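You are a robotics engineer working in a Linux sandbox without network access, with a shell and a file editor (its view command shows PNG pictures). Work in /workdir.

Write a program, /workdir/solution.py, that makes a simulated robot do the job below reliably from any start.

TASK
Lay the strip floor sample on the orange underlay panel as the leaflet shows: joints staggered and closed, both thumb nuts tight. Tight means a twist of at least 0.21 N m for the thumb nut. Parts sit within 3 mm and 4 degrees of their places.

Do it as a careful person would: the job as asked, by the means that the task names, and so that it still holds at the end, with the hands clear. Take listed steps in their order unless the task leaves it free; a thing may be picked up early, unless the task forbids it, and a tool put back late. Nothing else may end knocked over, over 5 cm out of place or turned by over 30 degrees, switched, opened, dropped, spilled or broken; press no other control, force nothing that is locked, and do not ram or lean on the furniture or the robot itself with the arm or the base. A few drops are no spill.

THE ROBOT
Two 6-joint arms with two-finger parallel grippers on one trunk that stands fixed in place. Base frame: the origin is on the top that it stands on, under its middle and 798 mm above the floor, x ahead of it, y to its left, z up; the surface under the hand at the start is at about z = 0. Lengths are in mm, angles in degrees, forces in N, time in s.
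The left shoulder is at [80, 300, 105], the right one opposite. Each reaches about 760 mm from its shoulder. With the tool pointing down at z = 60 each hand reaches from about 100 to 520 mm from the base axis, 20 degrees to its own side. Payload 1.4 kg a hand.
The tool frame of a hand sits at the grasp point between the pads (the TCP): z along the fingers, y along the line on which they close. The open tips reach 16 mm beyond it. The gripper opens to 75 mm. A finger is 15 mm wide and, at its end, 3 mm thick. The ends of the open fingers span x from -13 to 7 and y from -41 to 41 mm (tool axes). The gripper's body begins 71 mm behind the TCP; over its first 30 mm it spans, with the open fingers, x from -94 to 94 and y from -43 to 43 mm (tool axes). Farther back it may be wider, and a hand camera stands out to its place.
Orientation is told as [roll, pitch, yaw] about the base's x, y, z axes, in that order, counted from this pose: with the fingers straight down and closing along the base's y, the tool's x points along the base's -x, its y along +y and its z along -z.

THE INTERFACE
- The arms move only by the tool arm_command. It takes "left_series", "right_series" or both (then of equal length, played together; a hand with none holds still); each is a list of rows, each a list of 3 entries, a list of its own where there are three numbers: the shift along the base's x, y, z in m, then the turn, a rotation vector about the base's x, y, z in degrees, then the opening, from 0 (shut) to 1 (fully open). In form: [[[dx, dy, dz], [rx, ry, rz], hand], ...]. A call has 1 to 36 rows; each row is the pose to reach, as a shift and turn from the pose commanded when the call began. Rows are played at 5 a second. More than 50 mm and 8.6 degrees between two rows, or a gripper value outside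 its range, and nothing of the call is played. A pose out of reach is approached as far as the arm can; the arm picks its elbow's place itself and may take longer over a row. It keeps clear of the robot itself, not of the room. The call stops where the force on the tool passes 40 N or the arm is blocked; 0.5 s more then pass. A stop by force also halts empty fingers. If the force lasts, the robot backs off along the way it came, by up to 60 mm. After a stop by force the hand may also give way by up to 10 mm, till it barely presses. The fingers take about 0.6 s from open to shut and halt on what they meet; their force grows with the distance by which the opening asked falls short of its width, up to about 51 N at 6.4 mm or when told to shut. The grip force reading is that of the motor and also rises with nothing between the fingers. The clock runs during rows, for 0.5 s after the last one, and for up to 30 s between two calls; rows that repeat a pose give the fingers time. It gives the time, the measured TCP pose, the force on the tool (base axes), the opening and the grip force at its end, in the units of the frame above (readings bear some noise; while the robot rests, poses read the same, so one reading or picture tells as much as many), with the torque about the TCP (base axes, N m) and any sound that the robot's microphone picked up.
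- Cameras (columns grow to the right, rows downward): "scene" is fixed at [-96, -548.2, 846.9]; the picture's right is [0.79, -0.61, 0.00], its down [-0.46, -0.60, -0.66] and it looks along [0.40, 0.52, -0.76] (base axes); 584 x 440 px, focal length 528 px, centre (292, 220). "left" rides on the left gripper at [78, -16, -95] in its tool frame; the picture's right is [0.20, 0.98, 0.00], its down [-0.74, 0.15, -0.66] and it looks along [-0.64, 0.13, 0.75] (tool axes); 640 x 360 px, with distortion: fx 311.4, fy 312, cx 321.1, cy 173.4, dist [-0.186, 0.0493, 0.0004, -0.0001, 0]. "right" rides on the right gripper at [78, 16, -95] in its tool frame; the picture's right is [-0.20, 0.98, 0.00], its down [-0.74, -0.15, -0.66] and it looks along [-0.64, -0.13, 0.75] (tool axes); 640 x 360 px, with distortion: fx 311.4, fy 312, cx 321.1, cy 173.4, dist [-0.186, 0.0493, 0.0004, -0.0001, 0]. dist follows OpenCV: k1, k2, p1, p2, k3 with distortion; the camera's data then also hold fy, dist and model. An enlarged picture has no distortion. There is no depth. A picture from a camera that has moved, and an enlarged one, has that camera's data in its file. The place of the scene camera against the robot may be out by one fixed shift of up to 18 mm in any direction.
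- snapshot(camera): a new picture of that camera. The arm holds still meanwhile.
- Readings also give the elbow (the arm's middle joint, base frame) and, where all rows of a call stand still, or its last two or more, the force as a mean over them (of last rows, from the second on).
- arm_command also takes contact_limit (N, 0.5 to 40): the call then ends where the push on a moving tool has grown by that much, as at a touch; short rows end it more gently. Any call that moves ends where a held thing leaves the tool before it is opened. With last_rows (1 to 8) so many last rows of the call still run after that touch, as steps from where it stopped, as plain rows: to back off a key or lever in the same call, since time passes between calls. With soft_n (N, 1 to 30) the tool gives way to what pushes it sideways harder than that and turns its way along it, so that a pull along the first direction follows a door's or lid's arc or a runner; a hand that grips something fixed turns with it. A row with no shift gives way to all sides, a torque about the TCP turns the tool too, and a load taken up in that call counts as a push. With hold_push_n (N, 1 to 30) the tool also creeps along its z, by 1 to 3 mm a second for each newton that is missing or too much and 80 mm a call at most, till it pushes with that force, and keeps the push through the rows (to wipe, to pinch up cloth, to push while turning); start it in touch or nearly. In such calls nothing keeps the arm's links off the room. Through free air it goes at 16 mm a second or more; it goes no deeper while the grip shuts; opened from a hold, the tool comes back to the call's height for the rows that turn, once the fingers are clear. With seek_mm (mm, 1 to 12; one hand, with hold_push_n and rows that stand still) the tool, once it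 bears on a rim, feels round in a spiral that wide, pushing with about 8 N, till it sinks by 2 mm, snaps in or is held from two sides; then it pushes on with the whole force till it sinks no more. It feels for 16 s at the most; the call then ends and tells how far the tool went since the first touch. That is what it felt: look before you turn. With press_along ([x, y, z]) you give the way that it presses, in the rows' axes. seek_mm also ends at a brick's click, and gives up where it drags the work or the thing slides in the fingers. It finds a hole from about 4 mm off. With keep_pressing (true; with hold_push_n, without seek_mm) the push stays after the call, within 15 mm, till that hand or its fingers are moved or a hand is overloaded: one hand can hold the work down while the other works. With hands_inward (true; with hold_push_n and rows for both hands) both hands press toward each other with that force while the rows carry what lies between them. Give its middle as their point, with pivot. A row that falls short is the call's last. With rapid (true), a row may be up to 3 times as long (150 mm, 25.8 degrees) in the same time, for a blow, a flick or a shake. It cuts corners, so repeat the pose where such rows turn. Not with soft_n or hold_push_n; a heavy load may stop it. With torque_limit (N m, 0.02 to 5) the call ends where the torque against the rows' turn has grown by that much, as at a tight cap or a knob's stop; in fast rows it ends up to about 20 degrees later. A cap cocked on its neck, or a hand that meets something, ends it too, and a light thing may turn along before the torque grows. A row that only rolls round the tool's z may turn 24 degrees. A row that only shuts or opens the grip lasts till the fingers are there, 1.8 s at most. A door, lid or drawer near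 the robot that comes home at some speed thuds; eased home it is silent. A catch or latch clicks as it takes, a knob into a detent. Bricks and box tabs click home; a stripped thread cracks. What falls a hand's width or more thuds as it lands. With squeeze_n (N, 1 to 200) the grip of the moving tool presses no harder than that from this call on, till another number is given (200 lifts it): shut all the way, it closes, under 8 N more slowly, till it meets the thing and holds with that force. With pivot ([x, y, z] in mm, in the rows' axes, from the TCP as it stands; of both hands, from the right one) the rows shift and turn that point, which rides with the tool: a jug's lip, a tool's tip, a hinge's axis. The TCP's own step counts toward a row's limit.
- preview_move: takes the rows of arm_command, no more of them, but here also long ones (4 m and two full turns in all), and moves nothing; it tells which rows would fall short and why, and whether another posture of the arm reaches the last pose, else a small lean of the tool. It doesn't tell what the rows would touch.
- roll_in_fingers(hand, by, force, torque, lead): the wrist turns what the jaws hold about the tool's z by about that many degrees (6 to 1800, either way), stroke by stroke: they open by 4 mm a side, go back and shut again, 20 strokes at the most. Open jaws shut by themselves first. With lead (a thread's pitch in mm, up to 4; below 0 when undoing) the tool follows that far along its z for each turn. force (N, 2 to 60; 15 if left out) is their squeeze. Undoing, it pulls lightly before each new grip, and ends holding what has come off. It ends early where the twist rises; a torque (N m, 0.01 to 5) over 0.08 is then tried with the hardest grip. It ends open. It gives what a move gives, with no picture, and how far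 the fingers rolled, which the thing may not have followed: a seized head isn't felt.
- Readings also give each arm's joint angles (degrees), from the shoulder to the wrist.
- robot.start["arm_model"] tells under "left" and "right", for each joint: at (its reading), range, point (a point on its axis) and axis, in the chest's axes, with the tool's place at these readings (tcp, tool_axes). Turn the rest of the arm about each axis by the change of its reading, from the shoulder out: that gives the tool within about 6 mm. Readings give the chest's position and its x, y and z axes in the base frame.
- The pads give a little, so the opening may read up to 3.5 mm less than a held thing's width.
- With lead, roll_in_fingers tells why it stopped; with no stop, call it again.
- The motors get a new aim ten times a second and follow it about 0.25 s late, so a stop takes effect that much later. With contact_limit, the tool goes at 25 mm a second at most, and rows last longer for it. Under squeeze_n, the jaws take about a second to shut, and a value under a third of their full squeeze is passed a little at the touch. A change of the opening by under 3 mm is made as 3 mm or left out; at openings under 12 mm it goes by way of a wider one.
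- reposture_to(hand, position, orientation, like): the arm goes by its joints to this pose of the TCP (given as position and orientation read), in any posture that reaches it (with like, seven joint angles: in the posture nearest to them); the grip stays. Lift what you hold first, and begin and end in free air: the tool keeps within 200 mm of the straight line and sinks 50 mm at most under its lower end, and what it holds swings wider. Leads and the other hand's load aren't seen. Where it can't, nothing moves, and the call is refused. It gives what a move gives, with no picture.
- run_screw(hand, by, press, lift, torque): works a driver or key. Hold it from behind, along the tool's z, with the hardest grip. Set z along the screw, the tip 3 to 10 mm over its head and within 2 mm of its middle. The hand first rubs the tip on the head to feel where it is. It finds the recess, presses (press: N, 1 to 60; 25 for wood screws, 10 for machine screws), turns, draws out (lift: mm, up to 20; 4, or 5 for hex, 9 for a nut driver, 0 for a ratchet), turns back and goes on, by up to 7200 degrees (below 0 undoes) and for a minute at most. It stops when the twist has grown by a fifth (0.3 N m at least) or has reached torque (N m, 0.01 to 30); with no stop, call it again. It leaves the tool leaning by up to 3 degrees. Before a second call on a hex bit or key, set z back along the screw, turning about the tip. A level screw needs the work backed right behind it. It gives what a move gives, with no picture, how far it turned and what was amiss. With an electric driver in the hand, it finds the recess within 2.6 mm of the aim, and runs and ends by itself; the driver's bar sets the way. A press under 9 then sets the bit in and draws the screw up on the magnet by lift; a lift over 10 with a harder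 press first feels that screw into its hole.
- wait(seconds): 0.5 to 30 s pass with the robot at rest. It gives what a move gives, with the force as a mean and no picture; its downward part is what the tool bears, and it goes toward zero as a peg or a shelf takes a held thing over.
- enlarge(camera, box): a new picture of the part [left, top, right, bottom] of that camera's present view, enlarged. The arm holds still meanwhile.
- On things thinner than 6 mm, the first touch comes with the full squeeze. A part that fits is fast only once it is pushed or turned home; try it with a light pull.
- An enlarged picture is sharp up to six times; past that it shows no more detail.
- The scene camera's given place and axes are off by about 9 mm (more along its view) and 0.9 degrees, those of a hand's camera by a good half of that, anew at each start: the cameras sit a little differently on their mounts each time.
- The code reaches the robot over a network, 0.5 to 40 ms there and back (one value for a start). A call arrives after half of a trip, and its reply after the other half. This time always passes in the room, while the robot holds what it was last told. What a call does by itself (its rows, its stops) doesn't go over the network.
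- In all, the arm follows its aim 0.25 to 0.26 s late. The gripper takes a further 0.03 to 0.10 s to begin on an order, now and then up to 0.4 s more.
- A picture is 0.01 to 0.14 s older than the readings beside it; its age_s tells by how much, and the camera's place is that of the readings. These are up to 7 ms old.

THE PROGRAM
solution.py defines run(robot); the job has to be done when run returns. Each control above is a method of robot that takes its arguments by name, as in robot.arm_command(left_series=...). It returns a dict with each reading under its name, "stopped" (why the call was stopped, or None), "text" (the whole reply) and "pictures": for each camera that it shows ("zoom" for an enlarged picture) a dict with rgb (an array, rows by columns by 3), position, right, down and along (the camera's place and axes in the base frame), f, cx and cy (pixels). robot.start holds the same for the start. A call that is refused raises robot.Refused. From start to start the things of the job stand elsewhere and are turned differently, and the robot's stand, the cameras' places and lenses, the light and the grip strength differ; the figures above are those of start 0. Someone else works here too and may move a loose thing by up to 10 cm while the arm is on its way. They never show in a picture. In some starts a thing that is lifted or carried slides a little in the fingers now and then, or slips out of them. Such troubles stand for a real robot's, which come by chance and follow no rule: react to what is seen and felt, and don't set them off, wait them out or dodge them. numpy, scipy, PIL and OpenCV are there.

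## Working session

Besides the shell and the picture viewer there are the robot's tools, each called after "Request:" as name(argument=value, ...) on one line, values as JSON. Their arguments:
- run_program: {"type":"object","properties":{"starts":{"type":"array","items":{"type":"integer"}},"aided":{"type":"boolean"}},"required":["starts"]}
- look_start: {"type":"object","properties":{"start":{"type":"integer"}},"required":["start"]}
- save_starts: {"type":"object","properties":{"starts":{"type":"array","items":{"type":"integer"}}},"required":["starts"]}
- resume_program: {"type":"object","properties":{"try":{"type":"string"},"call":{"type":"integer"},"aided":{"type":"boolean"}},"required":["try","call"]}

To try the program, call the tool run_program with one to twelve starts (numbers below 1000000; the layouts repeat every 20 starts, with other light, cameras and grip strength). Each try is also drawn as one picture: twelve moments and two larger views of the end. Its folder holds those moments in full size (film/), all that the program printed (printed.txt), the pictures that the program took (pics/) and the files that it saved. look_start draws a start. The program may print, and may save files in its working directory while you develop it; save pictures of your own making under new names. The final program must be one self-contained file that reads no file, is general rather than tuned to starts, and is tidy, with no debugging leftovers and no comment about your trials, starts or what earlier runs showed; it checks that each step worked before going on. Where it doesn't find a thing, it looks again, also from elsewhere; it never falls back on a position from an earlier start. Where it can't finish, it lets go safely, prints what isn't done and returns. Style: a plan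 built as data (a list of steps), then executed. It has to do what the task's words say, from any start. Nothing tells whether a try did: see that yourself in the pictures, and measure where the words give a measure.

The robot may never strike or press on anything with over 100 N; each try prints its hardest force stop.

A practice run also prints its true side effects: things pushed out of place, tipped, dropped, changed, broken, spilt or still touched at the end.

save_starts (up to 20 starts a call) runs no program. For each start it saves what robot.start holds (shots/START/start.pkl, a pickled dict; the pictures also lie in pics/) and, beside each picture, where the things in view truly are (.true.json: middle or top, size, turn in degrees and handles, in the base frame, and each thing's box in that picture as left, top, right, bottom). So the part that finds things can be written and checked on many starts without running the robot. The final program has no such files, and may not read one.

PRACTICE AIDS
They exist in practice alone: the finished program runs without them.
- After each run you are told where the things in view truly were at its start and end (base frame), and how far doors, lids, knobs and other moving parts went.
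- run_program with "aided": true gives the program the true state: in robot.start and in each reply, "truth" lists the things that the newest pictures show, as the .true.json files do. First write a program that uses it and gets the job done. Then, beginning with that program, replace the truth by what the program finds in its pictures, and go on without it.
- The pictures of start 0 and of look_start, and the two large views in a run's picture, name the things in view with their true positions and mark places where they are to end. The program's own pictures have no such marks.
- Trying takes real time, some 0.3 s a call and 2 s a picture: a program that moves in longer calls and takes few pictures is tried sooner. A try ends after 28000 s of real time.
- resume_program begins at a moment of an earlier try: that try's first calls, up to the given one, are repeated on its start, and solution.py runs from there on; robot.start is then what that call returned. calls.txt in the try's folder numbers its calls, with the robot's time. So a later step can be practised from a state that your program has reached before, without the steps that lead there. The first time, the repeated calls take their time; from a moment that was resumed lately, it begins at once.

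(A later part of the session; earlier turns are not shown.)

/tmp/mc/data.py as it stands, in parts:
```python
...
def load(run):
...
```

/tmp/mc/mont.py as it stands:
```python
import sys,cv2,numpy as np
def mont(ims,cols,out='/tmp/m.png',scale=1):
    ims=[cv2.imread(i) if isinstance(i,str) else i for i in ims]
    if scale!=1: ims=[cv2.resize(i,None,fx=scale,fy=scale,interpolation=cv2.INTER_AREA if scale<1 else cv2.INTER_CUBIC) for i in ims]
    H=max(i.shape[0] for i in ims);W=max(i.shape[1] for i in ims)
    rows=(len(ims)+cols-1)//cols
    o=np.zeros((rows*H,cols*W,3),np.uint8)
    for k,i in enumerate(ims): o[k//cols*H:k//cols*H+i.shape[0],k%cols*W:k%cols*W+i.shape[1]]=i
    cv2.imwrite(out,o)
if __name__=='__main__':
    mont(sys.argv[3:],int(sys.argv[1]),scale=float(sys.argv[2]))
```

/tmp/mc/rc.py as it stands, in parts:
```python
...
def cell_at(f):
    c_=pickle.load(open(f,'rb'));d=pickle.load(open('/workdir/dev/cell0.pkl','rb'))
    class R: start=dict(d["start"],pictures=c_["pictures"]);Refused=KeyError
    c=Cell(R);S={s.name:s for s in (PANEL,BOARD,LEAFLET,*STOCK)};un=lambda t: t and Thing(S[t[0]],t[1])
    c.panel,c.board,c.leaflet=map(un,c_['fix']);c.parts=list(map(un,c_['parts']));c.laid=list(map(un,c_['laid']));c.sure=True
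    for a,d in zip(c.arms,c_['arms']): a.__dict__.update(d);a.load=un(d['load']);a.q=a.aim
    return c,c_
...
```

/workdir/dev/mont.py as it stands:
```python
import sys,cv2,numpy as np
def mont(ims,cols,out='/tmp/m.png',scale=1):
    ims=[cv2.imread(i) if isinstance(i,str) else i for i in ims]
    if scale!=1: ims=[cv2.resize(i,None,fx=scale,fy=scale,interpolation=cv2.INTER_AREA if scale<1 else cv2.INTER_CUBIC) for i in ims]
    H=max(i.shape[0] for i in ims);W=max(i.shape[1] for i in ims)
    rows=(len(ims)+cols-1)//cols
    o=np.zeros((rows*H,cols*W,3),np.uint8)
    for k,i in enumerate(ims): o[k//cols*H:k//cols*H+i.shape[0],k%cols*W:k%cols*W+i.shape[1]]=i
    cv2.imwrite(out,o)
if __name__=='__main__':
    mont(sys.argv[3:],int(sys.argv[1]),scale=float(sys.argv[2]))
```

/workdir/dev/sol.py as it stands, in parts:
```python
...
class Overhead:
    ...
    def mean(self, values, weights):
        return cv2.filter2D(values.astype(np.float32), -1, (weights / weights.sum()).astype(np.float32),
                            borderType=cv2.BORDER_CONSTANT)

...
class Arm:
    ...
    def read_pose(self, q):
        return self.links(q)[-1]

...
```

```bash
cd /workdir/runs/024_start219; python3 - <<'E'
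import pickle,numpy as np
np.set_printoptions(precision=1,suppress=True,linewidth=200)
M=pickle.load(open('mot.pkl','rb'))
for m in M:
    if any(a<m['clock']<b for a,b in((1643,1692),(1745,1760),(1785,1795),(1835,1845),(1890,1942))): print(m['arm'],m['clock'],len(m['rows']),m['rows'][0],m['rows'][-1],m['q']-m['rows'][-1],m['force'],m['width'],m['stopped'])
E
grep -n -E "^ *(8[4-9][0-9]) " calls.txt | cut -c1-150 | head -30
```

```text
right 1643.3 12 [ 43.3   5.  103.4  73.9  -2.  -36.8] [ 22.1 -12.8 134.8  44.3  37.8 -60.5] [ 0.2  0.6 -0.6  0.3  0.  -0.9] [-0.3, 0.4, 0.0] 42.9 None
right 1644.4 3 [ 22.1 -12.  136.1  42.2  37.9 -60.9] [ 21.9 -11.8 138.   39.7  38.  -60.5] [ 0.2  0.4 -0.7  0.5 -0.1 -1. ] [-1.4, 0.4, 0.4] 42.9 None
right 1647.2 11 [ 22.1 -10.6 139.3  37.3  38.  -61. ] [ 22.   -9.7 141.1  34.5  38.  -60.5] [ 0.4  0.2 -0.2  0.3 -0.  -0.5] [0.7, -0.4, -0.1] 42.9 None
right 1649.7 10 [ 22.   -9.7 141.1  34.5  38.  -60.5] [ 22.   -9.7 141.1  34.5  38.  -60.5] [ 0.1 -0.3  0.   0.2  0.1 -0.3] [-0.2, -0.6, 0.0] 42.9 None
right 1650.8 2 [ 22.   -9.9 141.2  34.6  38.1 -60.7] [ 22.   -9.9 141.2  34.6  38.1 -60.7] [-0.  -0.  -0.1  0.3  0.1 -0.4] [-0.1, -0.6, -0.3] 27.0 None
right 1651.9 3 [ 22.  -10.9 139.5  37.4  38.1 -60.8] [ 21.9 -11.9 137.8  40.   38.  -60.5] [ 0.1  0.3 -0.   0.4  0.1 -0.5] [0.6, 0.7, -0.9] 27.0 None
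right 1656.1 17 [ 22.  -14.1 131.4  49.3  38.1 -61.1] [ 19.3  57.2  33.7  60.3  25.4 -34.2] [ 0.2  3.3 -3.5  3.5 -0.1 -0.7] [6.9, 1.6, 0.6] 27.0 None
right 1657.5 3 [ 19.4  59.8  30.9  63.1  25.4 -34.8] [ 19.5  56.1  33.9  61.6  25.2 -35. ] [ 0.  -0.5  1.2 -0.7  0.1 -0.6] [3.8, 0.3, -1.4] 27.0 None
right 1662.1 20 [ 19.6  51.9  38.1  58.5  25.1 -35.6] [-55.   -8.   88.   62.    0.  -35.5] [ 0.6  0.3  0.2  1.  -0.2  0.3] [0.3, -1.2, -0.1] 26.6 None
left 1667.2 15 [ 50.4  -8.6  87.5  62.8  -3.5 -10.5] [ -7.5 -16.6  81.1  73.4 -45.7 -84.2] [ 0.5  0.  -0.1  0.8 -0.   0.6] [0.9, 0.8, -0.1] 42.9 None
left 1668.7 4 [ -5.7 -11.8  73.6  76.7 -47.8 -87.6] [ -4.3  -6.6  65.5  79.6 -50.  -92. ] [-0.4  0.2 -0.5  0.   0.5 -0.1] [-1.9, -1.5, -2.7] 42.9 None
left 1670.5 6 [ -2.6 -12.2  77.6  74.9 -48.3 -96.4] [   3.3  -29.3  114.4   61.4  -44.6 -108.7] [ 0.5  0.2 -0.4  0.8 -0.6  1.1] [-0.1, 0.2, 0.9] 42.9 None
left 1678.0 34 [   2.   -28.7  113.4   62.7  -42.8 -101.2] [-54.  -15.9  97.1  80.   32.6  94.6] [-0.1  0.4 -0.3  0.4 -0.2 -0.5] [0.3, -0.9, 1.0] 42.9 None
left 1680.0 7 [-57.  -14.7  98.9  78.7  36.5  97.1] [-69.4 -11.3 108.1  71.4  53.5 110.2] [-0.   0.3 -0.6  0.5 -0.3 -0.4] [0.8, -0.9, 0.3] 42.9 None
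left 1683.5 15 [-62.  -10.9 106.4  71.3  50.  109.9] [ 55.   -8.   88.   62.    0.  109.9] [0.  0.2 0.5 0.1 0.1 0.2] [0.7, -0.1, 0.5] 42.9 None
right 1687.4 16 [-52.6  -7.7  87.2  64.1  -1.1 -40.2] [ -16.    -8.1   75.1   82.7  -21.5 -110.1] [0.  0.5 0.1 0.4 0.3 0.4] [0.0, -1.2, -1.5] 26.6 None
right 1689.3 8 [  -8.3  -10.8   80.2   82.6  -26.1 -109.5] [  33.4  -28.   107.2   80.   -52.4 -108.5] [-6.   1.9 -3.4 -0.4  3.9 -1.5] [-0.6, -1.1, -0.6] 0.0 stopped in row 6 (right hand): the held thing left the tool; the commanded pose is now the measured one
right 1690.2 2 [  27.4  -24.8   99.9   82.2  -48.5 -110.1] [  27.4  -23.5   96.    84.8  -48.5 -110.1] [ 0.1  0.   0.3 -0.1  0.   0.3] [1.3, -0.4, -1.5] 0.0 None
right 1746.1 3 [-4.4 28.  84.1 74.4 -9.6 86.4] [-4.5 28.4 85.3 72.9 -9.5 86.3] [ 0.2 -0.2 -0.1  0.2 -0.1  0.2] [-1.6, -0.4, -1.3] 42.9 None
right 1748.8 11 [-4.4 28.7 87.  70.9 -9.5 86.4] [-4.5 29.2 88.5 68.9 -9.5 86.3] [ 0.1  0.1 -0.2  0.1 -0.1 -0. ] [0.2, -0.2, 0.2] 42.9 None
right 1750.0 2 [-4.4 29.3 88.4 69.  -9.5 86.3] [-4.4 29.3 88.4 69.  -9.5 86.3] [ 0.   0.1 -0.   0.1 -0.1  0.2] [0.6, 0.9, 0.0] 26.6 None
right 1751.1 3 [-4.4 28.8 86.8 71.1 -9.5 86.4] [-4.5 28.3 85.2 73.1 -9.5 86.3] [ 0.1  0.3  1.1 -0.8 -0.1  0. ] [-0.3, 0.0, -1.1] 26.6 None
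right 1757.2 27 [-4.4 27.7 80.  79.5 -9.6 86.3] [ 19.1  57.   34.   60.   25.1 -33.5] [-0.1 -0.1  0.6 -0.4 -0.2  0. ] [3.4, 0.4, 1.5] 26.6 None
right 1759.1 6 [ 19.   52.1  41.3  54.6  24.7 -33.5] [ 17.5  44.2  58.1  48.8  26.2 -34.8] [ 0.3 -0.8  1.5 -0.1 -0.2  0.3] [-5.5, -1.0, -1.2] 26.6 None
right 1785.7 11 [ 17.5  44.2  61.4  45.5  26.2 -34.8] [ 29.3  46.7  56.5  50.6 -29.3  35. ] [-0.1 -0.  -0.9  0.7 -0.6 -0.7] [-4.7, -2.9, -0.7] 26.6 None
right 1788.7 12 [ 29.2  46.7  55.8  51.2 -29.6  34.6] [ 29.2  46.8  54.1  52.7 -29.9  34.2] [-0.   0.6 -1.1  0.8 -0.2 -0.3] [-0.5, 0.1, -0.3] 26.6 None
right 1789.4 1 [ 29.2  47.7  50.2  56.  -30.1  33.9] [ 29.2  47.7  50.2  56.  -30.1  33.9] [-0.1  0.4 -0.7  0.5 -0.  -0.5] [-5.4, -3.7, -1.8] 26.6 None
right 1793.3 16 [ 29.1  50.6  37.9  65.5 -30.1  33.4] [ 19.   57.4  33.5  59.5  25.3 -33.4] [ 0.2 -1.6  3.7 -2.  -0.8 -0. ] [4.0, -0.3, 0.3] 26.6 None
right 1794.2 2 [ 19.3  54.3  38.1  56.9  24.5 -33.4] [ 19.3  52.2  39.3  56.   24.4 -33.5] [ 0.1 -1.2  4.2 -1.8 -0.5 -0.1] [-1.7, -0.3, -1.9] 26.6 None
right 1835.1 2 [-49.3  -0.6 106.6  75.6  44.4  70.4] [-49.3  -0.6 106.6  75.6  44.4  70.4] [ 0.1  0.6 -0.8  0.3 -0.7 -0.5] [0.0, -1.0, 0.0] 26.6 None
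right 1836.7 5 [-45.9  -6.1 107.8  74.   41.7  80.2] [-38.6 -20.  112.4  69.6  37.1 103.8] [ 0.3  0.2  0.1 -0.3 -0.5  0.6] [0.8, -1.7, 0.7] 26.6 None
right 1837.9 3 [-35.4 -18.2 108.2  69.   38.  105. ] [-35.4 -18.2 108.2  69.   38.  105. ] [ 0.5 -0.2  0.4  0.  -1.   0.4] [-0.5, 0.6, -1.2] 26.6 None
right 1844.4 28 [-32.9 -15.6 105.6  68.8  36.5 100.3] [ 19.1  55.9  36.3  58.3  25.3 -33.5] [ 0.  -2.2  1.  -0.8  0.1  0.1] [0.9, -0.5, -0.8] 26.6 None
right 1895.4 29 [-30.6  18.8  78.1  70.2  35.3 104.9] [ 19.1  56.5  35.2  58.7  25.3 -33.4] [-0.1 -1.3 -0.5 -0.8 -0.1  0.2] [0.1, 0.5, -0.2] 26.6 None
right 1896.6 3 [ 19.   55.5  34.8  58.1  25.3 -33.3] [ 19.   52.   36.2  56.6  25.1 -33.3] [-0.3 -0.   0.4  0.3  0.2  0.1] [0.0, 0.6, -0.7] 26.6 None
right 1901.0 19 [ 18.8  55.6  26.2  63.6  25.3 -33.2] [-55.   -8.   88.   62.    0.  -33.2] [ 0.3  0.9  0.7  0.3 -0.2  0.6] [1.1, -0.1, 0.0] 26.6 None
left 1905.5 12 [  51.7   -6.8   86.3   63.8   -4.6 -105.2] [  20.     2.    72.8   79.9  -48.2 -103.1] [ 0.1 -0.4  0.7 -0.3  0.2  0.1] [-0.4, -0.6, 0.1] 42.9 None
left 1907.5 7 [  16.1   -1.2   72.7   78.5  -47.2 -104. ] [  -0.5  -13.    69.7   74.   -43.6 -108.3] [-0.2 -0.7  1.9 -1.3 -0.  -0.2] [0.4, 0.1, 0.2] 42.9 None
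left 1909.5 7 [  -6.1  -10.9   68.8   73.4  -41.2 -106. ] [-30.    1.2  56.4  76.2 -30.4 -95.3] [ 0.4 -0.6  0.5  0.1 -0.3 -0.2] [1.0, 0.9, -1.5] 42.9 None
left 1911.4 6 [-22.3  -1.2  60.4  77.6 -34.6 -91.2] [  4.9  -7.5  73.6  82.7 -49.1 -75. ] [ 0.2 -0.3  0.3  0.2  0.1  0.4] [0.3, -0.2, -0.9] 42.9 None
left 1918.0 30 [  3.3  -7.6  75.   82.7 -46.  -67.9] [-41.7  -5.3 101.4  79.5  29.2  98.4] [ 0.1 -0.   0.   0.  -0.1 -0.3] [0.1, 0.4, -0.7] 42.9 None
left 1921.1 13 [-34.9  -5.5 100.5  78.3  27.1  98.1] [55.  -8.  88.  62.   0.  98.1] [ 0.3 -0.5  0.9 -0.3 -0.   0.5] [0.0, -0.1, 0.3] 42.9 None
right 1925.8 20 [-52.2  -8.   90.1  62.6  -1.7 -36.5] [   6.5  -20.5  110.9   71.7  -36.6 -111.6] [-0.1 -0.   0.2  0.   0.8  0.3] [0.8, -0.5, -0.8] 26.6 None
right 1927.7 6 [  13.3  -19.3  109.2   74.1  -39.6 -110.9] [  35.4  -15.3  103.1   81.9  -52.2 -109.5] [ 0.3  0.6  0.2 -0.3  0.7  0.1] [-0.6, -0.6, -1.6] 26.6 None
right 1935.5 36 [  33.1  -14.8  103.6   81.6  -48.9 -104.7] [-64.1 -16.3 116.   80.7  48.7  69.3] [ 0.6  0.2  0.  -1.  -0.7  0.6] [0.2, -1.6, 1.0] 26.6 None
right 1936.8 4 [-66.9 -16.4 116.3  80.7  51.5  74.4] [-69.8 -16.4 116.7  80.6  54.4  79.6] [-0.2  0.2 -0.  -0.1 -0.7 -0.3] [0.1, -0.8, -0.3] 26.6 None
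right 1938.4 5 [-65.1 -14.2 113.7  80.1  52.   80.3] [-53.3  -9.6 106.5  79.1  48.1  82.8] [-0.4  0.2  0.4  0.2 -0.2 -1. ] [0.2, 0.0, -1.3] 26.6 None
right 1940.2 7 [-56.5 -11.3 102.6  79.7  46.1  86.8] [-68.2 -19.4  84.9  81.5  38.5 107.5] [ 0.6  0.2  0.7 -0.   0.1 -0.8] [0.1, 0.4, -1.9] 0.0 stopped in row 5 (right hand): the held thing left the tool; the commanded pose is now the measured one
right 1941.2 2 [-67.6 -18.4  82.4  82.4  38.5 106.6] [-67.5 -17.5  79.1  83.4  38.4 106.6] [-0.1 -0.4  0.5 -0.1 -0.2 -0.2] [0.0, 0.4, -1.8] 0.0 None
840:840 1643.3 s snapshot
841:841 1644.4 s arm_command
842:842 1647.2 s arm_command
843:843 1649.7 s arm_command
844:844 1650.8 s arm_command
845:845 1651.9 s arm_command
846:846 1656.1 s arm_command
847:847 1656.1 s snapshot
848:848 1657.5 s arm_command
849:849 1662.1 s arm_command
850:850 1662.8 s reposture_to
851:851 1663.5 s reposture_to
852:852 1667.2 s arm_command
853:853 1667.2 s snapshot
854:854 1668.7 s arm_command
855:855 1668.8 s snapshot
856:856 1670.5 s arm_command
857:857 1670.5 s snapshot
858:858 1678.0 s arm_command
859:859 1678.0 s snapshot
860:860 1680.0 s arm_command
861:861 1680.0 s snapshot
862:862 1683.5 s arm_command
863:863 1687.4 s arm_command
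864:864 1687.4 s snapshot
865:865 1689.3 s arm_command
866:866 1690.2 s arm_command
867:867 1692.7 s arm_command
868:868 1693.5 s reposture_to
869:869 1694.2 s reposture_to
```

```bash
cd /workdir/runs; python3 - <<'E'
import pickle,numpy as np,glob
np.set_printoptions(precision=2,suppress=True,linewidth=200)
M=[m for f in glob.glob('02[34]*/mot.pkl') for m in pickle.load(open(f,'rb')) if not m['stopped'] and not m['opt']]
q=np.array([m['rows'][-1] for m in M]);e=np.array([m['q']-m['rows'][-1] for m in M])
for lo in range(22,80,4):
    k=(q[:,2]>=lo)&(q[:,2]<lo+4)
    if k.sum(): print(lo,k.sum(),np.sqrt((e[k]**2).mean(0)),'pitch sum',np.sqrt((e[k][:,1:4].sum(1)**2).mean()).round(2),'q2',q[k,1].mean().round())
print()
for lo in range(-30,80,8):
    k=(q[:,1]>=lo)&(q[:,1]<lo+8)
    if k.sum(): print(lo,k.sum(),np.sqrt((e[k]**2).mean(0)),'q3',q[k,2].mean().round())
E
cd /workdir; for n in 305 306; do dev/lg $n '   (glide|settle)|tighten|stroke ' | grep -B7 -A3 "TROUBLE skirting"; done
```

```text
22 4 [0.2  1.06 1.82 1.16 0.21 0.52] pitch sum 0.45 q2 60.0
26 16 [0.18 1.08 2.21 1.32 0.21 0.28] pitch sum 0.69 q2 57.0
30 27 [0.16 1.43 2.69 1.39 0.38 0.28] pitch sum 0.75 q2 56.0
34 68 [0.14 1.18 2.28 1.28 0.29 0.17] pitch sum 0.74 q2 55.0
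38 155 [0.12 0.69 1.32 0.83 0.23 0.19] pitch sum 0.55 q2 53.0
42 133 [0.13 0.68 1.15 0.78 0.3  0.23] pitch sum 0.54 q2 51.0
46 293 [0.13 1.02 1.92 1.49 0.27 0.22] pitch sum 0.77 q2 49.0
50 511 [0.13 1.31 2.28 1.95 0.25 0.23] pitch sum 1.04 q2 41.0
54 509 [0.19 1.68 2.95 2.62 0.49 0.32] pitch sum 1.39 q2 42.0
58 537 [0.19 0.47 0.84 0.69 0.28 0.3 ] pitch sum 0.45 q2 36.0
62 628 [0.3  0.54 0.99 1.   0.76 0.58] pitch sum 0.54 q2 38.0
66 477 [0.15 0.47 0.97 0.96 0.27 0.62] pitch sum 0.41 q2 32.0
70 526 [0.16 0.44 0.62 0.5  0.32 0.4 ] pitch sum 0.4 q2 30.0
74 527 [0.19 0.32 0.49 0.44 0.28 0.64] pitch sum 0.34 q2 26.0
78 505 [0.16 0.29 0.46 0.39 0.23 0.78] pitch sum 0.34 q2 24.0

-30 274 [0.41 0.29 0.41 0.49 0.32 0.51] q3 111.0
-22 356 [0.31 0.27 0.34 0.4  0.3  0.43] q3 109.0
-14 1219 [27.57 28.96 26.25 26.84 28.61 27.87] q3 97.0
-6 997 [0.21 0.31 0.39 0.34 0.24 0.63] q3 109.0
2 959 [0.21 0.34 0.47 0.4  0.25 0.74] q3 100.0
10 1166 [0.15 0.3  0.4  0.37 0.21 0.56] q3 100.0
18 1307 [0.15 0.34 0.44 0.39 0.24 0.69] q3 90.0
26 1263 [0.14 0.35 0.52 0.45 0.24 0.64] q3 78.0
34 1489 [0.21 0.51 0.81 0.71 0.54 0.56] q3 67.0
42 1460 [0.14 1.34 2.41 2.13 0.35 0.27] q3 56.0
50 415 [0.13 0.79 1.52 0.91 0.25 0.2 ] q3 43.0
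58 43 [0.14 0.8  1.49 0.88 0.27 0.31] q3 36.0
66 1 [0.15 1.66 2.69 1.85 0.12 0.98] q3 25.0
lean 3.0
TRUE skirting board [-0.1 109. 75. ] 0.0 3 panel [330.0, -132.0] -89.0
[74] held skirting s0.85 e[0.76 0.33] n88 [-0.17 0.08 -0.26 -0.14 0.11 0.07] t 781.1
on pins at [-0.74 -0.12 -0.12 -0.17 0.47 -0.01]
TRUE skirting board [-0.1 110. 67. ] 0.0 3 panel [330.0, -132.0] -89.0
TRUE skirting board [-0.1 109. 67. ] 0.0 4 panel [330.0, -132.0] -89.0
[75] panel panel s0.67 e[0.79 0.33] n22 [-0.68 -3.61 -0.03 -0.01 -0. 0.05] t 791.6
TROUBLE skirting the panel isn't where it was
[76] refind panel s0.79 e[0.81 0.75] n910 [-0.23 -0.58 -0.32 0.02 -0.08 0.05] t 827.8
[77] panel panel s0.89 e[0.85 0.8 ] n142 [-0.17 0.16 0.18 0.3 0.17 -0.05] t 830.3
[78] panel panel s0.79 e[0.91 0.8 ] n124 [-0.26 0.74 0.63 0.15 0.02 -0.06] t 832.1
lean 0.0
TRUE skirting board [-1. 112. 84.] 0.0 0 panel [392.0, -102.0] -90.0
[81] held skirting s0.82 e[0.33 0.68] n90 [0. -0.01 0.22 0.08 0.11 0.03] t 866.9
on pins at [1.01 -0.32 3.39 -0.02 -0.03 0.05]
TRUE skirting board [0. 110. 70.] 0.0 0 panel [392.0, -102.0] -90.0
TRUE skirting board [0. 110. 66.] 0.0 0 panel [392.0, -102.0] -90.0
[82] panel panel s0.00 e[0.] n0 [0. 0. 0. 0. 0. 0.] t 876.8
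TROUBLE skirting the panel isn't where it was
[83] refind panel s0.69 e[0.75 0.62] n1101 [-0.09 0.4 -0.42 0.01 0.09 0.01] t 917.0
[84] panel panel s0.92 e[0.9 0.88] n145 [0.17 -0.05 0.43 0.24 0.23 0.03] t 920.3
[85] panel panel s0.81 e[0.91 0.71] n129 [0.05 0.13 0.46 0.17 -0.04 0.03] t 922.2
```

```bash
cd /workdir/runs; python3 ../dev/mont.py 3 0.6 024_start305/n075* 024_start306/n082* 024_start219/n110* 024_start219/n102* 024_start219/n099* 024_start219/n100*; python3 - <<'E'
import pickle,numpy as np,glob
np.set_printoptions(precision=1,suppress=True,linewidth=200)
for f in sorted(glob.glob('02[34]*/mot.pkl')):
    M=[m for m in pickle.load(open(f,'rb')) if not m['stopped'] and np.abs(m['q']-m['rows'][-1]).max()>4]
    if M: print(f,len(M))
    for m in M[:3]+M[3:][-2:]: print('   ',m['arm'],m['clock'],len(m['rows']),m['rows'][-1],m['q']-m['rows'][-1],m['force'],m['width'])
E
```

```text
023_start209/mot.pkl 12
    right 1622.9 3 [49.2 29.9 78.2 71.9 -1.3 70.8] [ 0.5  0.3 -0.5 -0.2 -0.2 -4.3] [-1.1, -1.9, -0.3] 27.1
    right 1624.0 3 [49.1 29.4 79.  71.6 -1.3 73.7] [ 0.6  0.4 -0.7 -0.2 -0.2 -4.8] [-0.5, -0.7, 1.3] 27.1
    right 1625.1 3 [49.1 29.2 79.3 71.5 -1.3 74.7] [ 0.6  0.4 -0.7 -0.2 -0.3 -5. ] [-1.5, -1.9, 0.4] 27.1
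    right 1913.3 3 [ 41.8   7.7 109.4  66.1  -6.6 -59. ] [ 0.6 -0.3  0.7  0.2 -0.5 -4.7] [1.0, -1.9, -1.3] 27.1
    right 1914.5 3 [ 41.7   7.9 109.2  66.2  -6.6 -58.1] [ 0.5 -0.2  0.7  0.3 -0.5 -4.6] [-1.6, -0.6, -0.6] 27.1
023_start214/mot.pkl 5
    right 1395.3 3 [ 49.5  27.6  81.6  71.   -0.  115.5] [-0.1  0.3 -0.9  0.2 -0.6 -4.2] [0.8, -0.1, 1.4] 26.7
    right 1411.3 3 [ 61.5  29.8  77.8  72.4   0.  -91.4] [ 0.  -0.3  0.7  0.1  0.  -4.4] [0.9, 0.0, -0.1] 27.1
    left 1426.1 7 [ -1.9  58.7  29.4  80.4  -8.7 -62.6] [-0.1  3.3 -7.2  4.3  0.1  0.2] [0.7, -0.4, 0.0] 74.9
    right 1651.5 3 [ 41.8   8.3 107.7  64.6  -0.2 -52.1] [ 0.4 -0.2  0.6  0.1 -0.2 -4.3] [1.0, -1.3, 0.1] 27.1
    right 1652.7 3 [ 41.7   8.5 107.5  64.6  -0.2 -51.2] [ 0.5 -0.3  0.8 -0.  -0.1 -4.6] [0.7, -0.6, -0.1] 27.1
023_start217/mot.pkl 7
    right 1048.2 10 [-9.7 55.  37.8 68.5 -2.   9.6] [ 0.1  3.1 -5.8  3.9  0.6  0.3] [-4.8, 0.2, -0.6] 43.0
    right 1049.4 3 [-9.8 54.4 42.2 64.9 -1.9  9.6] [ 0.1  3.  -5.6  3.9  0.6  0.3] [4.8, -1.2, 0.8] 43.0
    right 1269.5 3 [45.6 28.9 80.  71.2  1.3 52.2] [ 0.4  0.4 -0.7  0.1 -0.4 -4.1] [1.8, 0.6, 0.4] 27.0
    right 1526.2 3 [ 32.9   3.8 113.   63.7   1.  -48.9] [ 0.7 -0.5  0.4  0.2 -0.4 -4.3] [-0.4, -0.4, 1.8] 26.8
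    right 1527.4 3 [ 32.8   3.9 112.8  63.8   1.  -48. ] [ 0.7 -0.6  0.4  0.2 -0.4 -4.4] [0.2, -0.5, 1.3] 26.8
023_start218/mot.pkl 8
    right 1414.8 3 [30.7 18.9 94.2 65.9 -2.2 79.8] [ 0.3 -0.  -0.3 -0.4 -0.3 -4. ] [1.0, 0.1, 0.8] 26.5
    right 1583.9 18 [ 31.5  54.1  35.3  79.9 -31.   68.8] [ 0.2  2.3 -5.   3.3  0.6  0.4] [-4.4, -3.3, -2.5] 28.5
    right 1585.0 2 [ 31.5  54.1  35.3  79.9 -31.   68.8] [ 0.1  2.1 -4.4  2.7  0.6  0.3] [0.7, -0.3, 0.5] 39.4
    right 1676.3 2 [ 31.4  53.4  37.5  78.3 -31.   68.6] [ 0.2  2.4 -5.1  3.2  0.5  0. ] [0.1, -0.9, 0.2] 39.8
    right 1701.2 18 [ 31.6  53.4  37.7  78.3 -31.   68.8] [ 0.   2.2 -4.3  2.8  0.5  0.3] [-3.8, -2.7, -2.2] 26.5
024_start219/mot.pkl 6
    right 1254.3 20 [  0.8  51.9  41.1  70.4  30.2 -54.5] [ 0.1 -2.2  4.9 -2.9 -0.5 -0.2] [-1.3, -0.2, -1.9] 28.5
    right 1256.2 6 [ -1.7  42.7  57.9  64.5  31.  -57.3] [ 0.  -1.6  4.2 -2.1 -0.8  0.1] [-3.3, 1.1, -1.5] 28.1
    right 1288.8 3 [ 10.9  46.1  49.9  70.5 -30.7  49.7] [-0.1  1.7 -4.5  3.  -0.6  0. ] [0.9, 0.7, 0.9] 38.9
    right 1550.8 3 [  2.4  38.4  67.8  51.9  10.9 -21.9] [-0.1  0.3 -1.1  1.4  1.7 -4. ] [1.2, -0.8, 1.1] 26.6
    right 1794.2 2 [ 19.3  52.2  39.3  56.   24.4 -33.5] [ 0.1 -1.2  4.2 -1.8 -0.5 -0.1] [-1.7, -0.3, -1.9] 26.6
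024_start301/mot.pkl 5
    right 1114.6 3 [50.8 19.7 93.3 67.2  0.2 69.8] [ 0.5  0.6 -0.7  0.  -0.4 -4.2] [-0.3, -2.3, -1.1] 28.6
    right 1130.3 3 [ 65.2  16.   98.   66.    0.2 -88.6] [-0.  -0.3  0.5  0.3 -0.  -4. ] [1.0, -0.4, 0.4] 28.8
    right 1140.5 3 [ 64.4  20.4  92.1  67.5   0.2 -62.4] [ 0.6 -0.4  0.7 -0.1  0.3 -4.3] [0.4, 0.9, 1.3] 26.8
    right 1141.7 3 [ 64.3  20.6  91.9  67.6   0.2 -61.5] [ 0.6 -0.2  0.4  0.2  0.3 -4.4] [1.1, 0.5, 0.9] 26.8
    right 1409.8 3 [ 27.7  -2.  119.   63.5  -0.1  18.8] [ 0.7  0.2 -0.  -0.2 -0.  -4.1] [0.6, -0.4, -0.4] 28.4
024_start302/mot.pkl 11
    left 916.5 27 [-63.9  37.6  64.2  77.5  -3.9  97.6] [-0.1  2.4 -4.8  4.3  0.3 -0.7] [2.1, -3.1, 0.1] 27.0
    left 919.5 12 [-63.9  40.2  57.8  83.2  -3.6  96.9] [-0.3  3.6 -4.9  3.7 -0.6 -0.6] [-0.4, 0.7, -4.2] 27.3
    left 922.4 12 [-64.   40.   59.4  81.7  -3.6  96.9] [-0.2  2.8 -5.   3.9 -0.6 -0.3] [2.0, -4.8, 0.7] 27.2
    right 1487.2 3 [  6.6   0.2 116.6  63.4  -1.   16.4] [ 0.3  0.2  0.1 -0.5  0.2 -4.2] [1.2, -0.1, 0.3] 26.9
    right 1488.4 3 [  6.5   0.2 116.7  63.4  -1.   17.3] [ 0.4  0.3  0.  -0.5  0.1 -4.3] [1.0, 0.6, 0.2] 26.9
024_start303/mot.pkl 3
    right 1258.7 3 [ 38.5  22.8  87.2  65.4   5.2 -84.3] [ 0.1 -0.3  0.6 -0.1 -0.1 -4. ] [0.9, 0.3, 0.0] 26.6
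    right 1259.8 3 [ 38.5  23.   86.8  65.2   5.2 -81.3] [ 0.2 -0.3  0.8 -0.2 -0.2 -4.1] [-0.5, -0.8, 0.1] 26.6
    right 1260.9 3 [ 38.5  23.1  86.7  65.1   5.1 -80.3] [ 0.2 -0.3  0.6  0.  -0.2 -4.2] [-1.2, -1.5, 0.2] 26.6
024_start304/mot.pkl 79
    left 1161.6 14 [-18.6  44.3  50.   76.4 -28.8  66.5] [ 0.3  4.9 -5.6  4.3 -0.9  1.9] [-0.4, -2.2, -9.7] 26.9
    left 1164.9 14 [-18.6  43.6  55.1  72.  -28.8  66.5] [ 0.8  2.7 -4.8  4.  -1.9  0.8] [0.0, -1.7, -4.0] 26.9
    left 1166.0 2 [-18.6  43.6  55.1  72.  -28.8  66.5] [ 0.9  2.  -4.8  4.  -1.9  0.8] [0.7, -0.9, 0.3] 38.9
    left 1683.4 3 [-38.3  23.2  88.7  68.6   0.    6.5] [ 0.5  0.1  0.4 -0.8 -0.3 -4.1] [0.6, -2.1, -0.6] 26.9
    left 1684.5 3 [-38.4  23.2  88.7  68.6   0.    7.4] [ 0.5  0.1  0.3 -0.6 -0.3 -4.3] [-0.3, -0.1, -1.2] 26.9
024_start305/mot.pkl 2
    right 1139.0 3 [ 63.2   8.5 107.5  65.7   1.9 -87.5] [ 0.1 -0.2  0.3  0.3 -0.2 -4.1] [1.6, -0.3, -0.5] 28.1
    right 1140.2 3 [ 63.2   8.7 107.3  65.7   1.9 -86.5] [ 0.1 -0.2  0.4  0.2 -0.2 -4.2] [-0.7, -4.2, 0.4] 28.1
024_start306/mot.pkl 4
    right 1256.2 3 [ 57.   30.4  77.   72.5  -1.8 -44.3] [ 0.3 -0.2  0.8 -0.1 -0.3 -4.5] [0.5, -2.0, -0.5] 27.0
    right 1257.3 3 [ 56.9  30.6  76.9  72.5  -1.8 -43.4] [ 0.3 -0.3  0.9 -0.2 -0.4 -4.7] [2.0, -1.2, -0.3] 27.0
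    right 1503.5 3 [ 30.4   7.8 108.5  64.3  -2.2 -22.4] [ 0.6 -0.4  0.3 -0.1 -0.1 -4.2] [-0.3, -1.0, 0.2] 27.0
    right 1504.6 3 [ 30.3   7.8 108.4  64.3  -2.2 -21.6] [ 0.6 -0.3  0.3 -0.  -0.1 -4.2] [-0.3, -1.1, 0.6] 27.0
024_start307/mot.pkl 22
    left 540.7 4 [-78.9  46.1  60.2  35.5  -1.9  25.5] [ 0.5  0.1 -5.7  5.9 -0.5 -0.2] [-0.1, -0.4, 0.3] 63.0
    left 542.2 14 [-79.   46.7  63.6  31.6  -1.9  25.4] [ 0.6 -0.5 -7.7  8.4 -0.6 -0.1] [0.1, -2.9, 0.6] 63.0
    left 543.3 2 [-79.   46.7  63.6  31.6  -1.9  25.4] [ 0.6 -0.5 -7.5  8.2 -0.4 -0.2] [0.6, -0.3, 0.6] 69.8
    right 1660.4 3 [ 26.5   9.7 106.8  65.6  -0.3  59.3] [ 0.4  0.6 -0.4 -0.5 -0.8 -4.3] [1.0, -1.9, 1.2] 26.6
    right 1661.5 3 [ 26.4   9.5 106.9  65.6  -0.3  60.2] [ 0.3  0.7 -0.5 -0.4 -0.7 -4.5] [1.4, -1.0, 0.6] 26.6
024_start308/mot.pkl 6
    right 1136.5 3 [39.3 19.4 93.7 67.   0.8 56.7] [ 0.4  0.2 -0.4 -0.1 -0.2 -4.1] [-1.2, -1.2, -0.5] 26.9
    right 1137.6 3 [39.1 19.  94.3 66.8  0.8 59.5] [ 0.5  0.3 -0.5 -0.1 -0.3 -4.5] [1.2, 0.0, 1.1] 26.9
    right 1138.7 3 [39.  18.9 94.5 66.8  0.8 60.4] [ 0.4  0.3 -0.6 -0.  -0.2 -4.9] [0.3, -0.8, 0.3] 26.9
    right 1444.8 3 [ 24.4  -3.9 120.4  63.7   0.6 -72.1] [ 0.5 -0.4  0.5  0.2 -0.1 -4.4] [-0.8, 0.7, -0.1] 26.9
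    right 1445.9 3 [ 24.3  -3.7 120.3  63.7   0.6 -71.2] [ 0.5 -0.3  0.4  0.3 -0.2 -4.5] [1.4, 0.2, 2.1] 26.9
024_start310/mot.pkl 3
    left 1202.5 3 [-43.2  12.9 101.9  65.3   1.4 -10.3] [ 0.6 -0.1  0.5 -0.3  0.  -4. ] [0.0, 0.6, -1.2] 26.9
    left 1482.2 3 [-65.6  38.6  62.9  75.   -3.8  58.8] [ 0.3  0.6 -1.   0.6  0.4 -4.3] [-0.7, 1.6, -0.1] 26.9
    left 1483.3 3 [-65.6  38.5  63.   75.   -3.9  59.7] [ 0.4  0.1 -0.3 -0.1  0.2 -4.4] [-0.4, -0.3, 1.3] 26.9
024_start312/mot.pkl 60
    right 1224.8 17 [ 17.6  48.2  48.1  58.9  23.1 -29.3] [ 0.1 -2.8  4.4 -3.9 -0.3  0.2] [-0.3, -0.8, 0.2] 38.6
    right 1227.7 11 [ 17.5  47.5  51.8  56.   23.2 -29.3] [-0.  -2.3  4.1 -3.7 -0.2  0.2] [-0.2, 0.2, -0.2] 38.6
    right 1228.8 2 [ 17.5  47.5  51.8  56.   23.2 -29.3] [-0.  -2.3  4.2 -3.6  0.2  0.4] [1.4, 0.4, 0.6] 28.5
    right 1618.0 7 [ 17.2  48.   52.4  55.   23.3 -29.7] [ 0.  -2.6  4.2 -3.6 -0.1  0.2] [-5.2, -0.9, -1.4] 39.8
    right 1635.9 7 [ 17.2  48.1  52.4  55.   23.3 -29.7] [-0.  -2.5  4.2 -3.7 -0.1  0.1] [-5.3, -0.8, -0.2] 39.4
```

View /tmp/m.png

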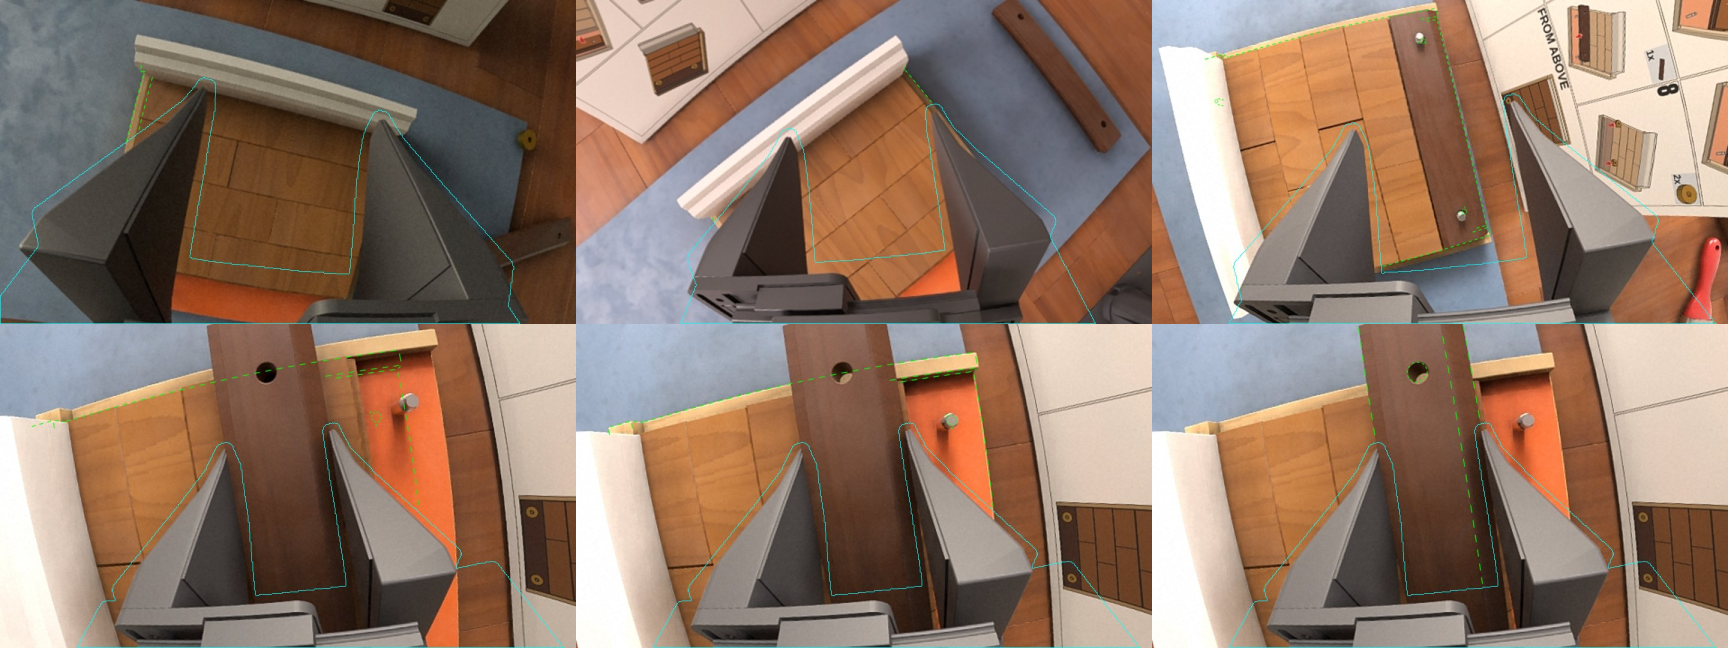

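```bash
cd /workdir/runs/024_start219; ls pics | sed -n '100,106p'; cat pics/$(ls pics | grep json | sed -n 60p); echo; python3 - <<'E'
import pickle,numpy as np,glob,json
np.set_printoptions(precision=1,suppress=True,linewidth=200)
M=pickle.load(open('mot.pkl','rb'))
for m in M:
    if any(a<m['clock']<b for a,b in((1036,1044),(1058,1064),(1144,1150))): print(m['arm'],m['clock'],len(m['rows']),m['rows'][-6:],m['q']-m['rows'][-1],m['force'],m['width'],m['stopped'])
import os
for r in sorted(glob.glob('../02[34]*')):
    A=[json.load(open(f)).get('age_s',-1) for f in glob.glob(r+'/pics/*.json')]
    print(r,np.percentile(A,(0,10,50,90,100)).round(2).tolist())
E
grep -E " (106[0-5]|114[4-9])\.. s" calls.txt
```

```text
1037_right.png
1039_right.json
1039_right.png
103_right.json
103_right.png
1041_right.json
1041_right.png
{"position": [294.7, -411.7, 358.9], "right": [-0.9475, -0.2438, -0.2069], "down": [-0.2598, 0.9642, 0.0537], "along": [0.1864, 0.1046, -0.9769], "f": 311.4, "cx": 321.1, "cy": 173.4, "fy": 312.0, "dist": [-0.186, 0.0493, 0.0004, -0.0001, 0], "model": "radial", "age_s": 0.022}
right 1036.3 10 [[-53.2  36.5  93.7  64.   37.6  79.5]
 [-52.9  37.1  92.9  64.6  38.1  80. ]
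 [-53.2  36.6  93.5  64.1  37.7  79.6]
 [-53.   36.9  93.1  64.5  38.   79.9]
 [-53.1  36.7  93.3  64.3  37.8  79.7]
 [-53.1  36.8  93.3  64.3  37.9  79.8]] [ 0.1  0.  -0.1  0.1 -0.1  0. ] [0.8, 0.1, 0.6] 62.2 None
right 1037.6 2 [[-53.   36.8  93.2  64.4  37.8  79.8]
 [-53.   36.8  93.2  64.4  37.8  79.8]] [ 0.  -0.   0.   0.  -0.1 -0. ] [-1.2, 1.1, 0.1] 48.5 None
right 1038.8 3 [[-53.   35.9  92.3  66.3  37.8  79.8]
 [-53.   35.   91.3  68.1  37.9  79.8]
 [-53.   35.   91.3  68.1  37.9  79.8]] [ 0.2  0.7  0.5 -0.5 -0.2  0.2] [0.6, -0.3, -1.6] 48.5 None
right 1043.0 18 [[  4.1  41.7  63.5  72.5  35.2  98.5]
 [  9.1  42.6  62.   71.6  35.  100.1]
 [  9.1  42.6  62.   71.6  35.  100.1]
 [  9.1  43.1  67.9  65.1  35.  100.1]
 [  9.1  43.1  67.9  65.1  35.  100.1]
 [  9.1  43.1  67.9  65.1  35.  100.1]] [ 0.3 -0.1 -0.  -0.  -0.3  0.1] [0.0, 0.1, -0.8] 48.5 None
right 1059.3 15 [[ 5.1 58.8 42.8 76.5 34.9 95.2]
 [ 5.5 59.4 42.  77.2 35.4 95.6]
 [ 5.2 58.9 42.6 76.7 35.  95.3]
 [ 5.4 59.3 42.2 77.1 35.3 95.5]
 [ 5.3 59.1 42.4 76.8 35.1 95.4]
 [ 5.3 59.1 42.4 76.9 35.2 95.4]] [-0.1 -1.  -0.4  0.9  0.1  0.2] [-5.2, 0.2, 1.0] 48.5 None
right 1060.5 3 [[ 5.2 58.3 41.2 78.4 35.3 95.6]
 [ 5.2 58.9 37.4 81.7 35.3 95.6]
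 [ 5.2 58.9 37.4 81.7 35.3 95.6]] [ 0.1  0.6  0.3 -0.  -0.   0. ] [3.0, 0.3, -2.4] 48.5 None
right 1062.8 8 [[  7.4  48.8  50.9  75.8  34.8  98.1]
 [  9.3  42.1  63.2  70.   34.5 100.1]
 [  9.3  42.1  63.2  70.   34.5 100.1]
 [  9.3  42.7  69.   63.6  34.5 100.2]
 [  9.3  42.7  69.   63.6  34.5 100.2]
 [  9.3  42.7  69.   63.6  34.5 100.2]] [-0.1 -0.5  1.1 -0.2  0.6 -0.1] [-5.2, -1.5, -1.1] 48.5 None
right 1063.7 2 [[  9.2  41.9  68.   65.7  35.1 100. ]
 [  9.2  41.5  65.4  68.7  35.1 100. ]] [-0.   1.1  0.  -0.  -0.2 -0. ] [0.7, 0.2, -1.0] 48.5 None
right 1145.0 2 [[ 5.6 56.9 47.5 71.7 34.7 95.2]
 [ 5.6 56.9 47.5 71.7 34.7 95.2]] [-0.  -0.4  0.1 -0.5  0.6  0.4] [1.4, 0.1, 0.7] 56.2 None
right 1146.1 3 [[ 5.5 56.6 45.7 73.1 35.3 95.6]
 [ 5.5 56.9 42.5 76.1 35.3 95.6]
 [ 5.5 56.9 42.5 76.1 35.3 95.6]] [-0.1  1.  -1.5  0.7  0.1 -0.1] [4.3, 0.6, 0.9] 56.2 None
right 1146.8 1 [[ 5.4 58.  40.6 77.1 35.4 95.5]] [-0.1  0.1  0.1 -0.2  0.   0. ] [1.1, 0.1, 0.5] 56.2 None
right 1148.9 7 [[ 5.3 59.2 35.1 81.4 35.4 95.5]
 [ 3.  53.3 38.  81.8 35.7 94.2]
 [ 0.6 47.2 41.  82.1 36.1 92.9]
 [-1.8 40.9 44.1 82.6 36.4 91.5]
 [-1.8 40.9 44.1 82.6 36.4 91.5]
 [-1.8 40.9 44.1 82.6 36.4 91.5]] [ 0.4 -0.3  1.6 -1.1 -0.4  0.7] [-3.1, 0.2, -2.4] 75.1 None
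right 1149.9 2 [[-1.4 40.5 43.8 82.2 35.9 92.2]
 [-1.4 40.3 40.8 83.6 35.8 92.2]] [ 0.2  0.2  0.6 -0.4 -0.1  0.1] [0.4, -0.5, 0.0] 75.1 None
../023_start209 [0.02, 0.02, 0.03, 0.05, 0.05]
../023_start214 [0.1, 0.1, 0.11, 0.13, 0.13]
../023_start216 [0.02, 0.02, 0.03, 0.04, 0.05]
../023_start217 [0.02, 0.02, 0.04, 0.05, 0.06]
../023_start218 [0.02, 0.02, 0.04, 0.05, 0.06]
../023_start219 [0.01, 0.02, 0.03, 0.04, 0.05]
../024_start219 [0.01, 0.02, 0.03, 0.04, 0.05]
../024_start300 [0.02, 0.02, 0.04, 0.05, 0.06]
../024_start301 [0.01, 0.02, 0.03, 0.04, 0.05]
../024_start302 [0.01, 0.02, 0.03, 0.04, 0.05]
../024_start303 [0.02, 0.03, 0.04, 0.05, 0.06]
../024_start304 [0.02, 0.03, 0.04, 0.05, 0.12]
../024_start305 [0.02, 0.02, 0.04, 0.05, 0.06]
../024_start306 [0.02, 0.02, 0.04, 0.05, 0.09]
../024_start307 [0.01, 0.02, 0.03, 0.04, 0.05]
../024_start308 [0.01, 0.02, 0.03, 0.04, 0.05]
../024_start310 [0.02, 0.02, 0.03, 0.05, 0.08]
../024_start312 [0.01, 0.02, 0.03, 0.04, 0.1]
529 1060.5 s arm_command
530 1062.8 s arm_command
531 1062.8 s snapshot
532 1063.7 s arm_command
576 1144.0 s arm_command
577 1144.1 s snapshot
578 1145.0 s arm_command
579 1146.1 s arm_command
580 1146.8 s arm_command
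581 1148.9 s arm_command
582 1148.9 s snapshot
583 1149.9 s arm_command
```

```bash
cd /workdir/runs/024_start219; python3 - <<'E'
import pickle,numpy as np,glob,json,os
T={int(l.split()[0]):float(l.split()[1]) for l in open('calls.txt') if l.split()[0].isdigit()}
S=[int(l.split()[0]) for l in open('calls.txt') if 'snapshot' in l]
F=sorted((f for f in glob.glob('pics/*.json') if '/000_' not in f),key=lambda f:int(os.path.basename(f).split('_')[0]))
for n,f in zip(S[-len(F):],F):
    if any(a<T[n]<b for a,b in((1042,1044),(1062,1064),(1113,1114),(1132,1134),(1148,1150),(1655,1657),(1757,1758),(1793,1794),(1844,1845),(1895,1896))): d=json.load(open(f));print(n,T[n],f,d['position'],d['along'],d['age_s'])
E
cd /workdir/dev; python3 - <<'E'
from rc import *
c,k=cell_at('/workdir/runs/024_start219/ck_0612.pkl');a=c.arms[1]
M=pickle.load(open('/workdir/runs/024_start219/mot.pkl','rb'))
for m in M:
    if m['clock'] in(1043.0,1062.8,1148.9,1656.1,1757.2,1793.3,1844.4,1895.4): P=a.read_pose(m['q'])@a.mount;print(m['clock'],P[:3,3],P[:3,2])
E
```

```text
520 1043.1 pics/574_right.json [524.0, -83.6, 202.4] [-0.1641, -0.1007, -0.9813] 0.024
531 1062.8 pics/586_right.json [521.1, -85.9, 200.9] [-0.1565, -0.0925, -0.9833] 0.034
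559 1113.7 pics/615_right.json [524.3, -86.3, 195.4] [-0.1636, -0.1159, -0.9797] 0.017
570 1133.0 pics/626_right.json [519.9, -81.4, 198.5] [-0.1463, -0.1073, -0.9834] 0.018
582 1148.9 pics/638_right.json [529.4, -170.5, 326.3] [0.0536, -0.0737, -0.9959] 0.024
847 1656.1 pics/910_right.json [507.6, -162.8, 97.9] [0.5599, 0.7876, -0.2571] 0.04
903 1757.3 pics/967_right.json [509.6, -164.0, 106.9] [0.5962, 0.7734, -0.2155] 0.019
921 1793.3 pics/986_right.json [509.9, -162.2, 105.3] [0.597, 0.7746, -0.2087] 0.014
949 1844.4 pics/1014_right.json [509.6, -162.2, 120.1] [0.5997, 0.781, -0.1744] 0.027
977 1895.4 pics/1043_right.json [514.4, -161.5, 120.3] [0.6055, 0.7789, -0.163] 0.033
1043.0 [523.25 -84.46 203.13] [-0.16 -0.1  -0.98]
1062.8 [520.41 -86.84 201.98] [-0.16 -0.09 -0.98]
1148.9 [ 528.71 -171.31  326.84] [ 0.05 -0.07 -1.  ]
1656.1 [ 506.97 -163.96   98.13] [ 0.56  0.79 -0.26]
1757.2 [ 509.69 -165.22  108.04] [ 0.6   0.77 -0.21]
1793.3 [ 509.23 -163.45  106.11] [ 0.6   0.77 -0.21]
1844.4 [ 509.17 -163.3   121.43] [ 0.6   0.78 -0.17]
1895.4 [ 513.95 -162.58  120.77] [ 0.6   0.78 -0.16]
```

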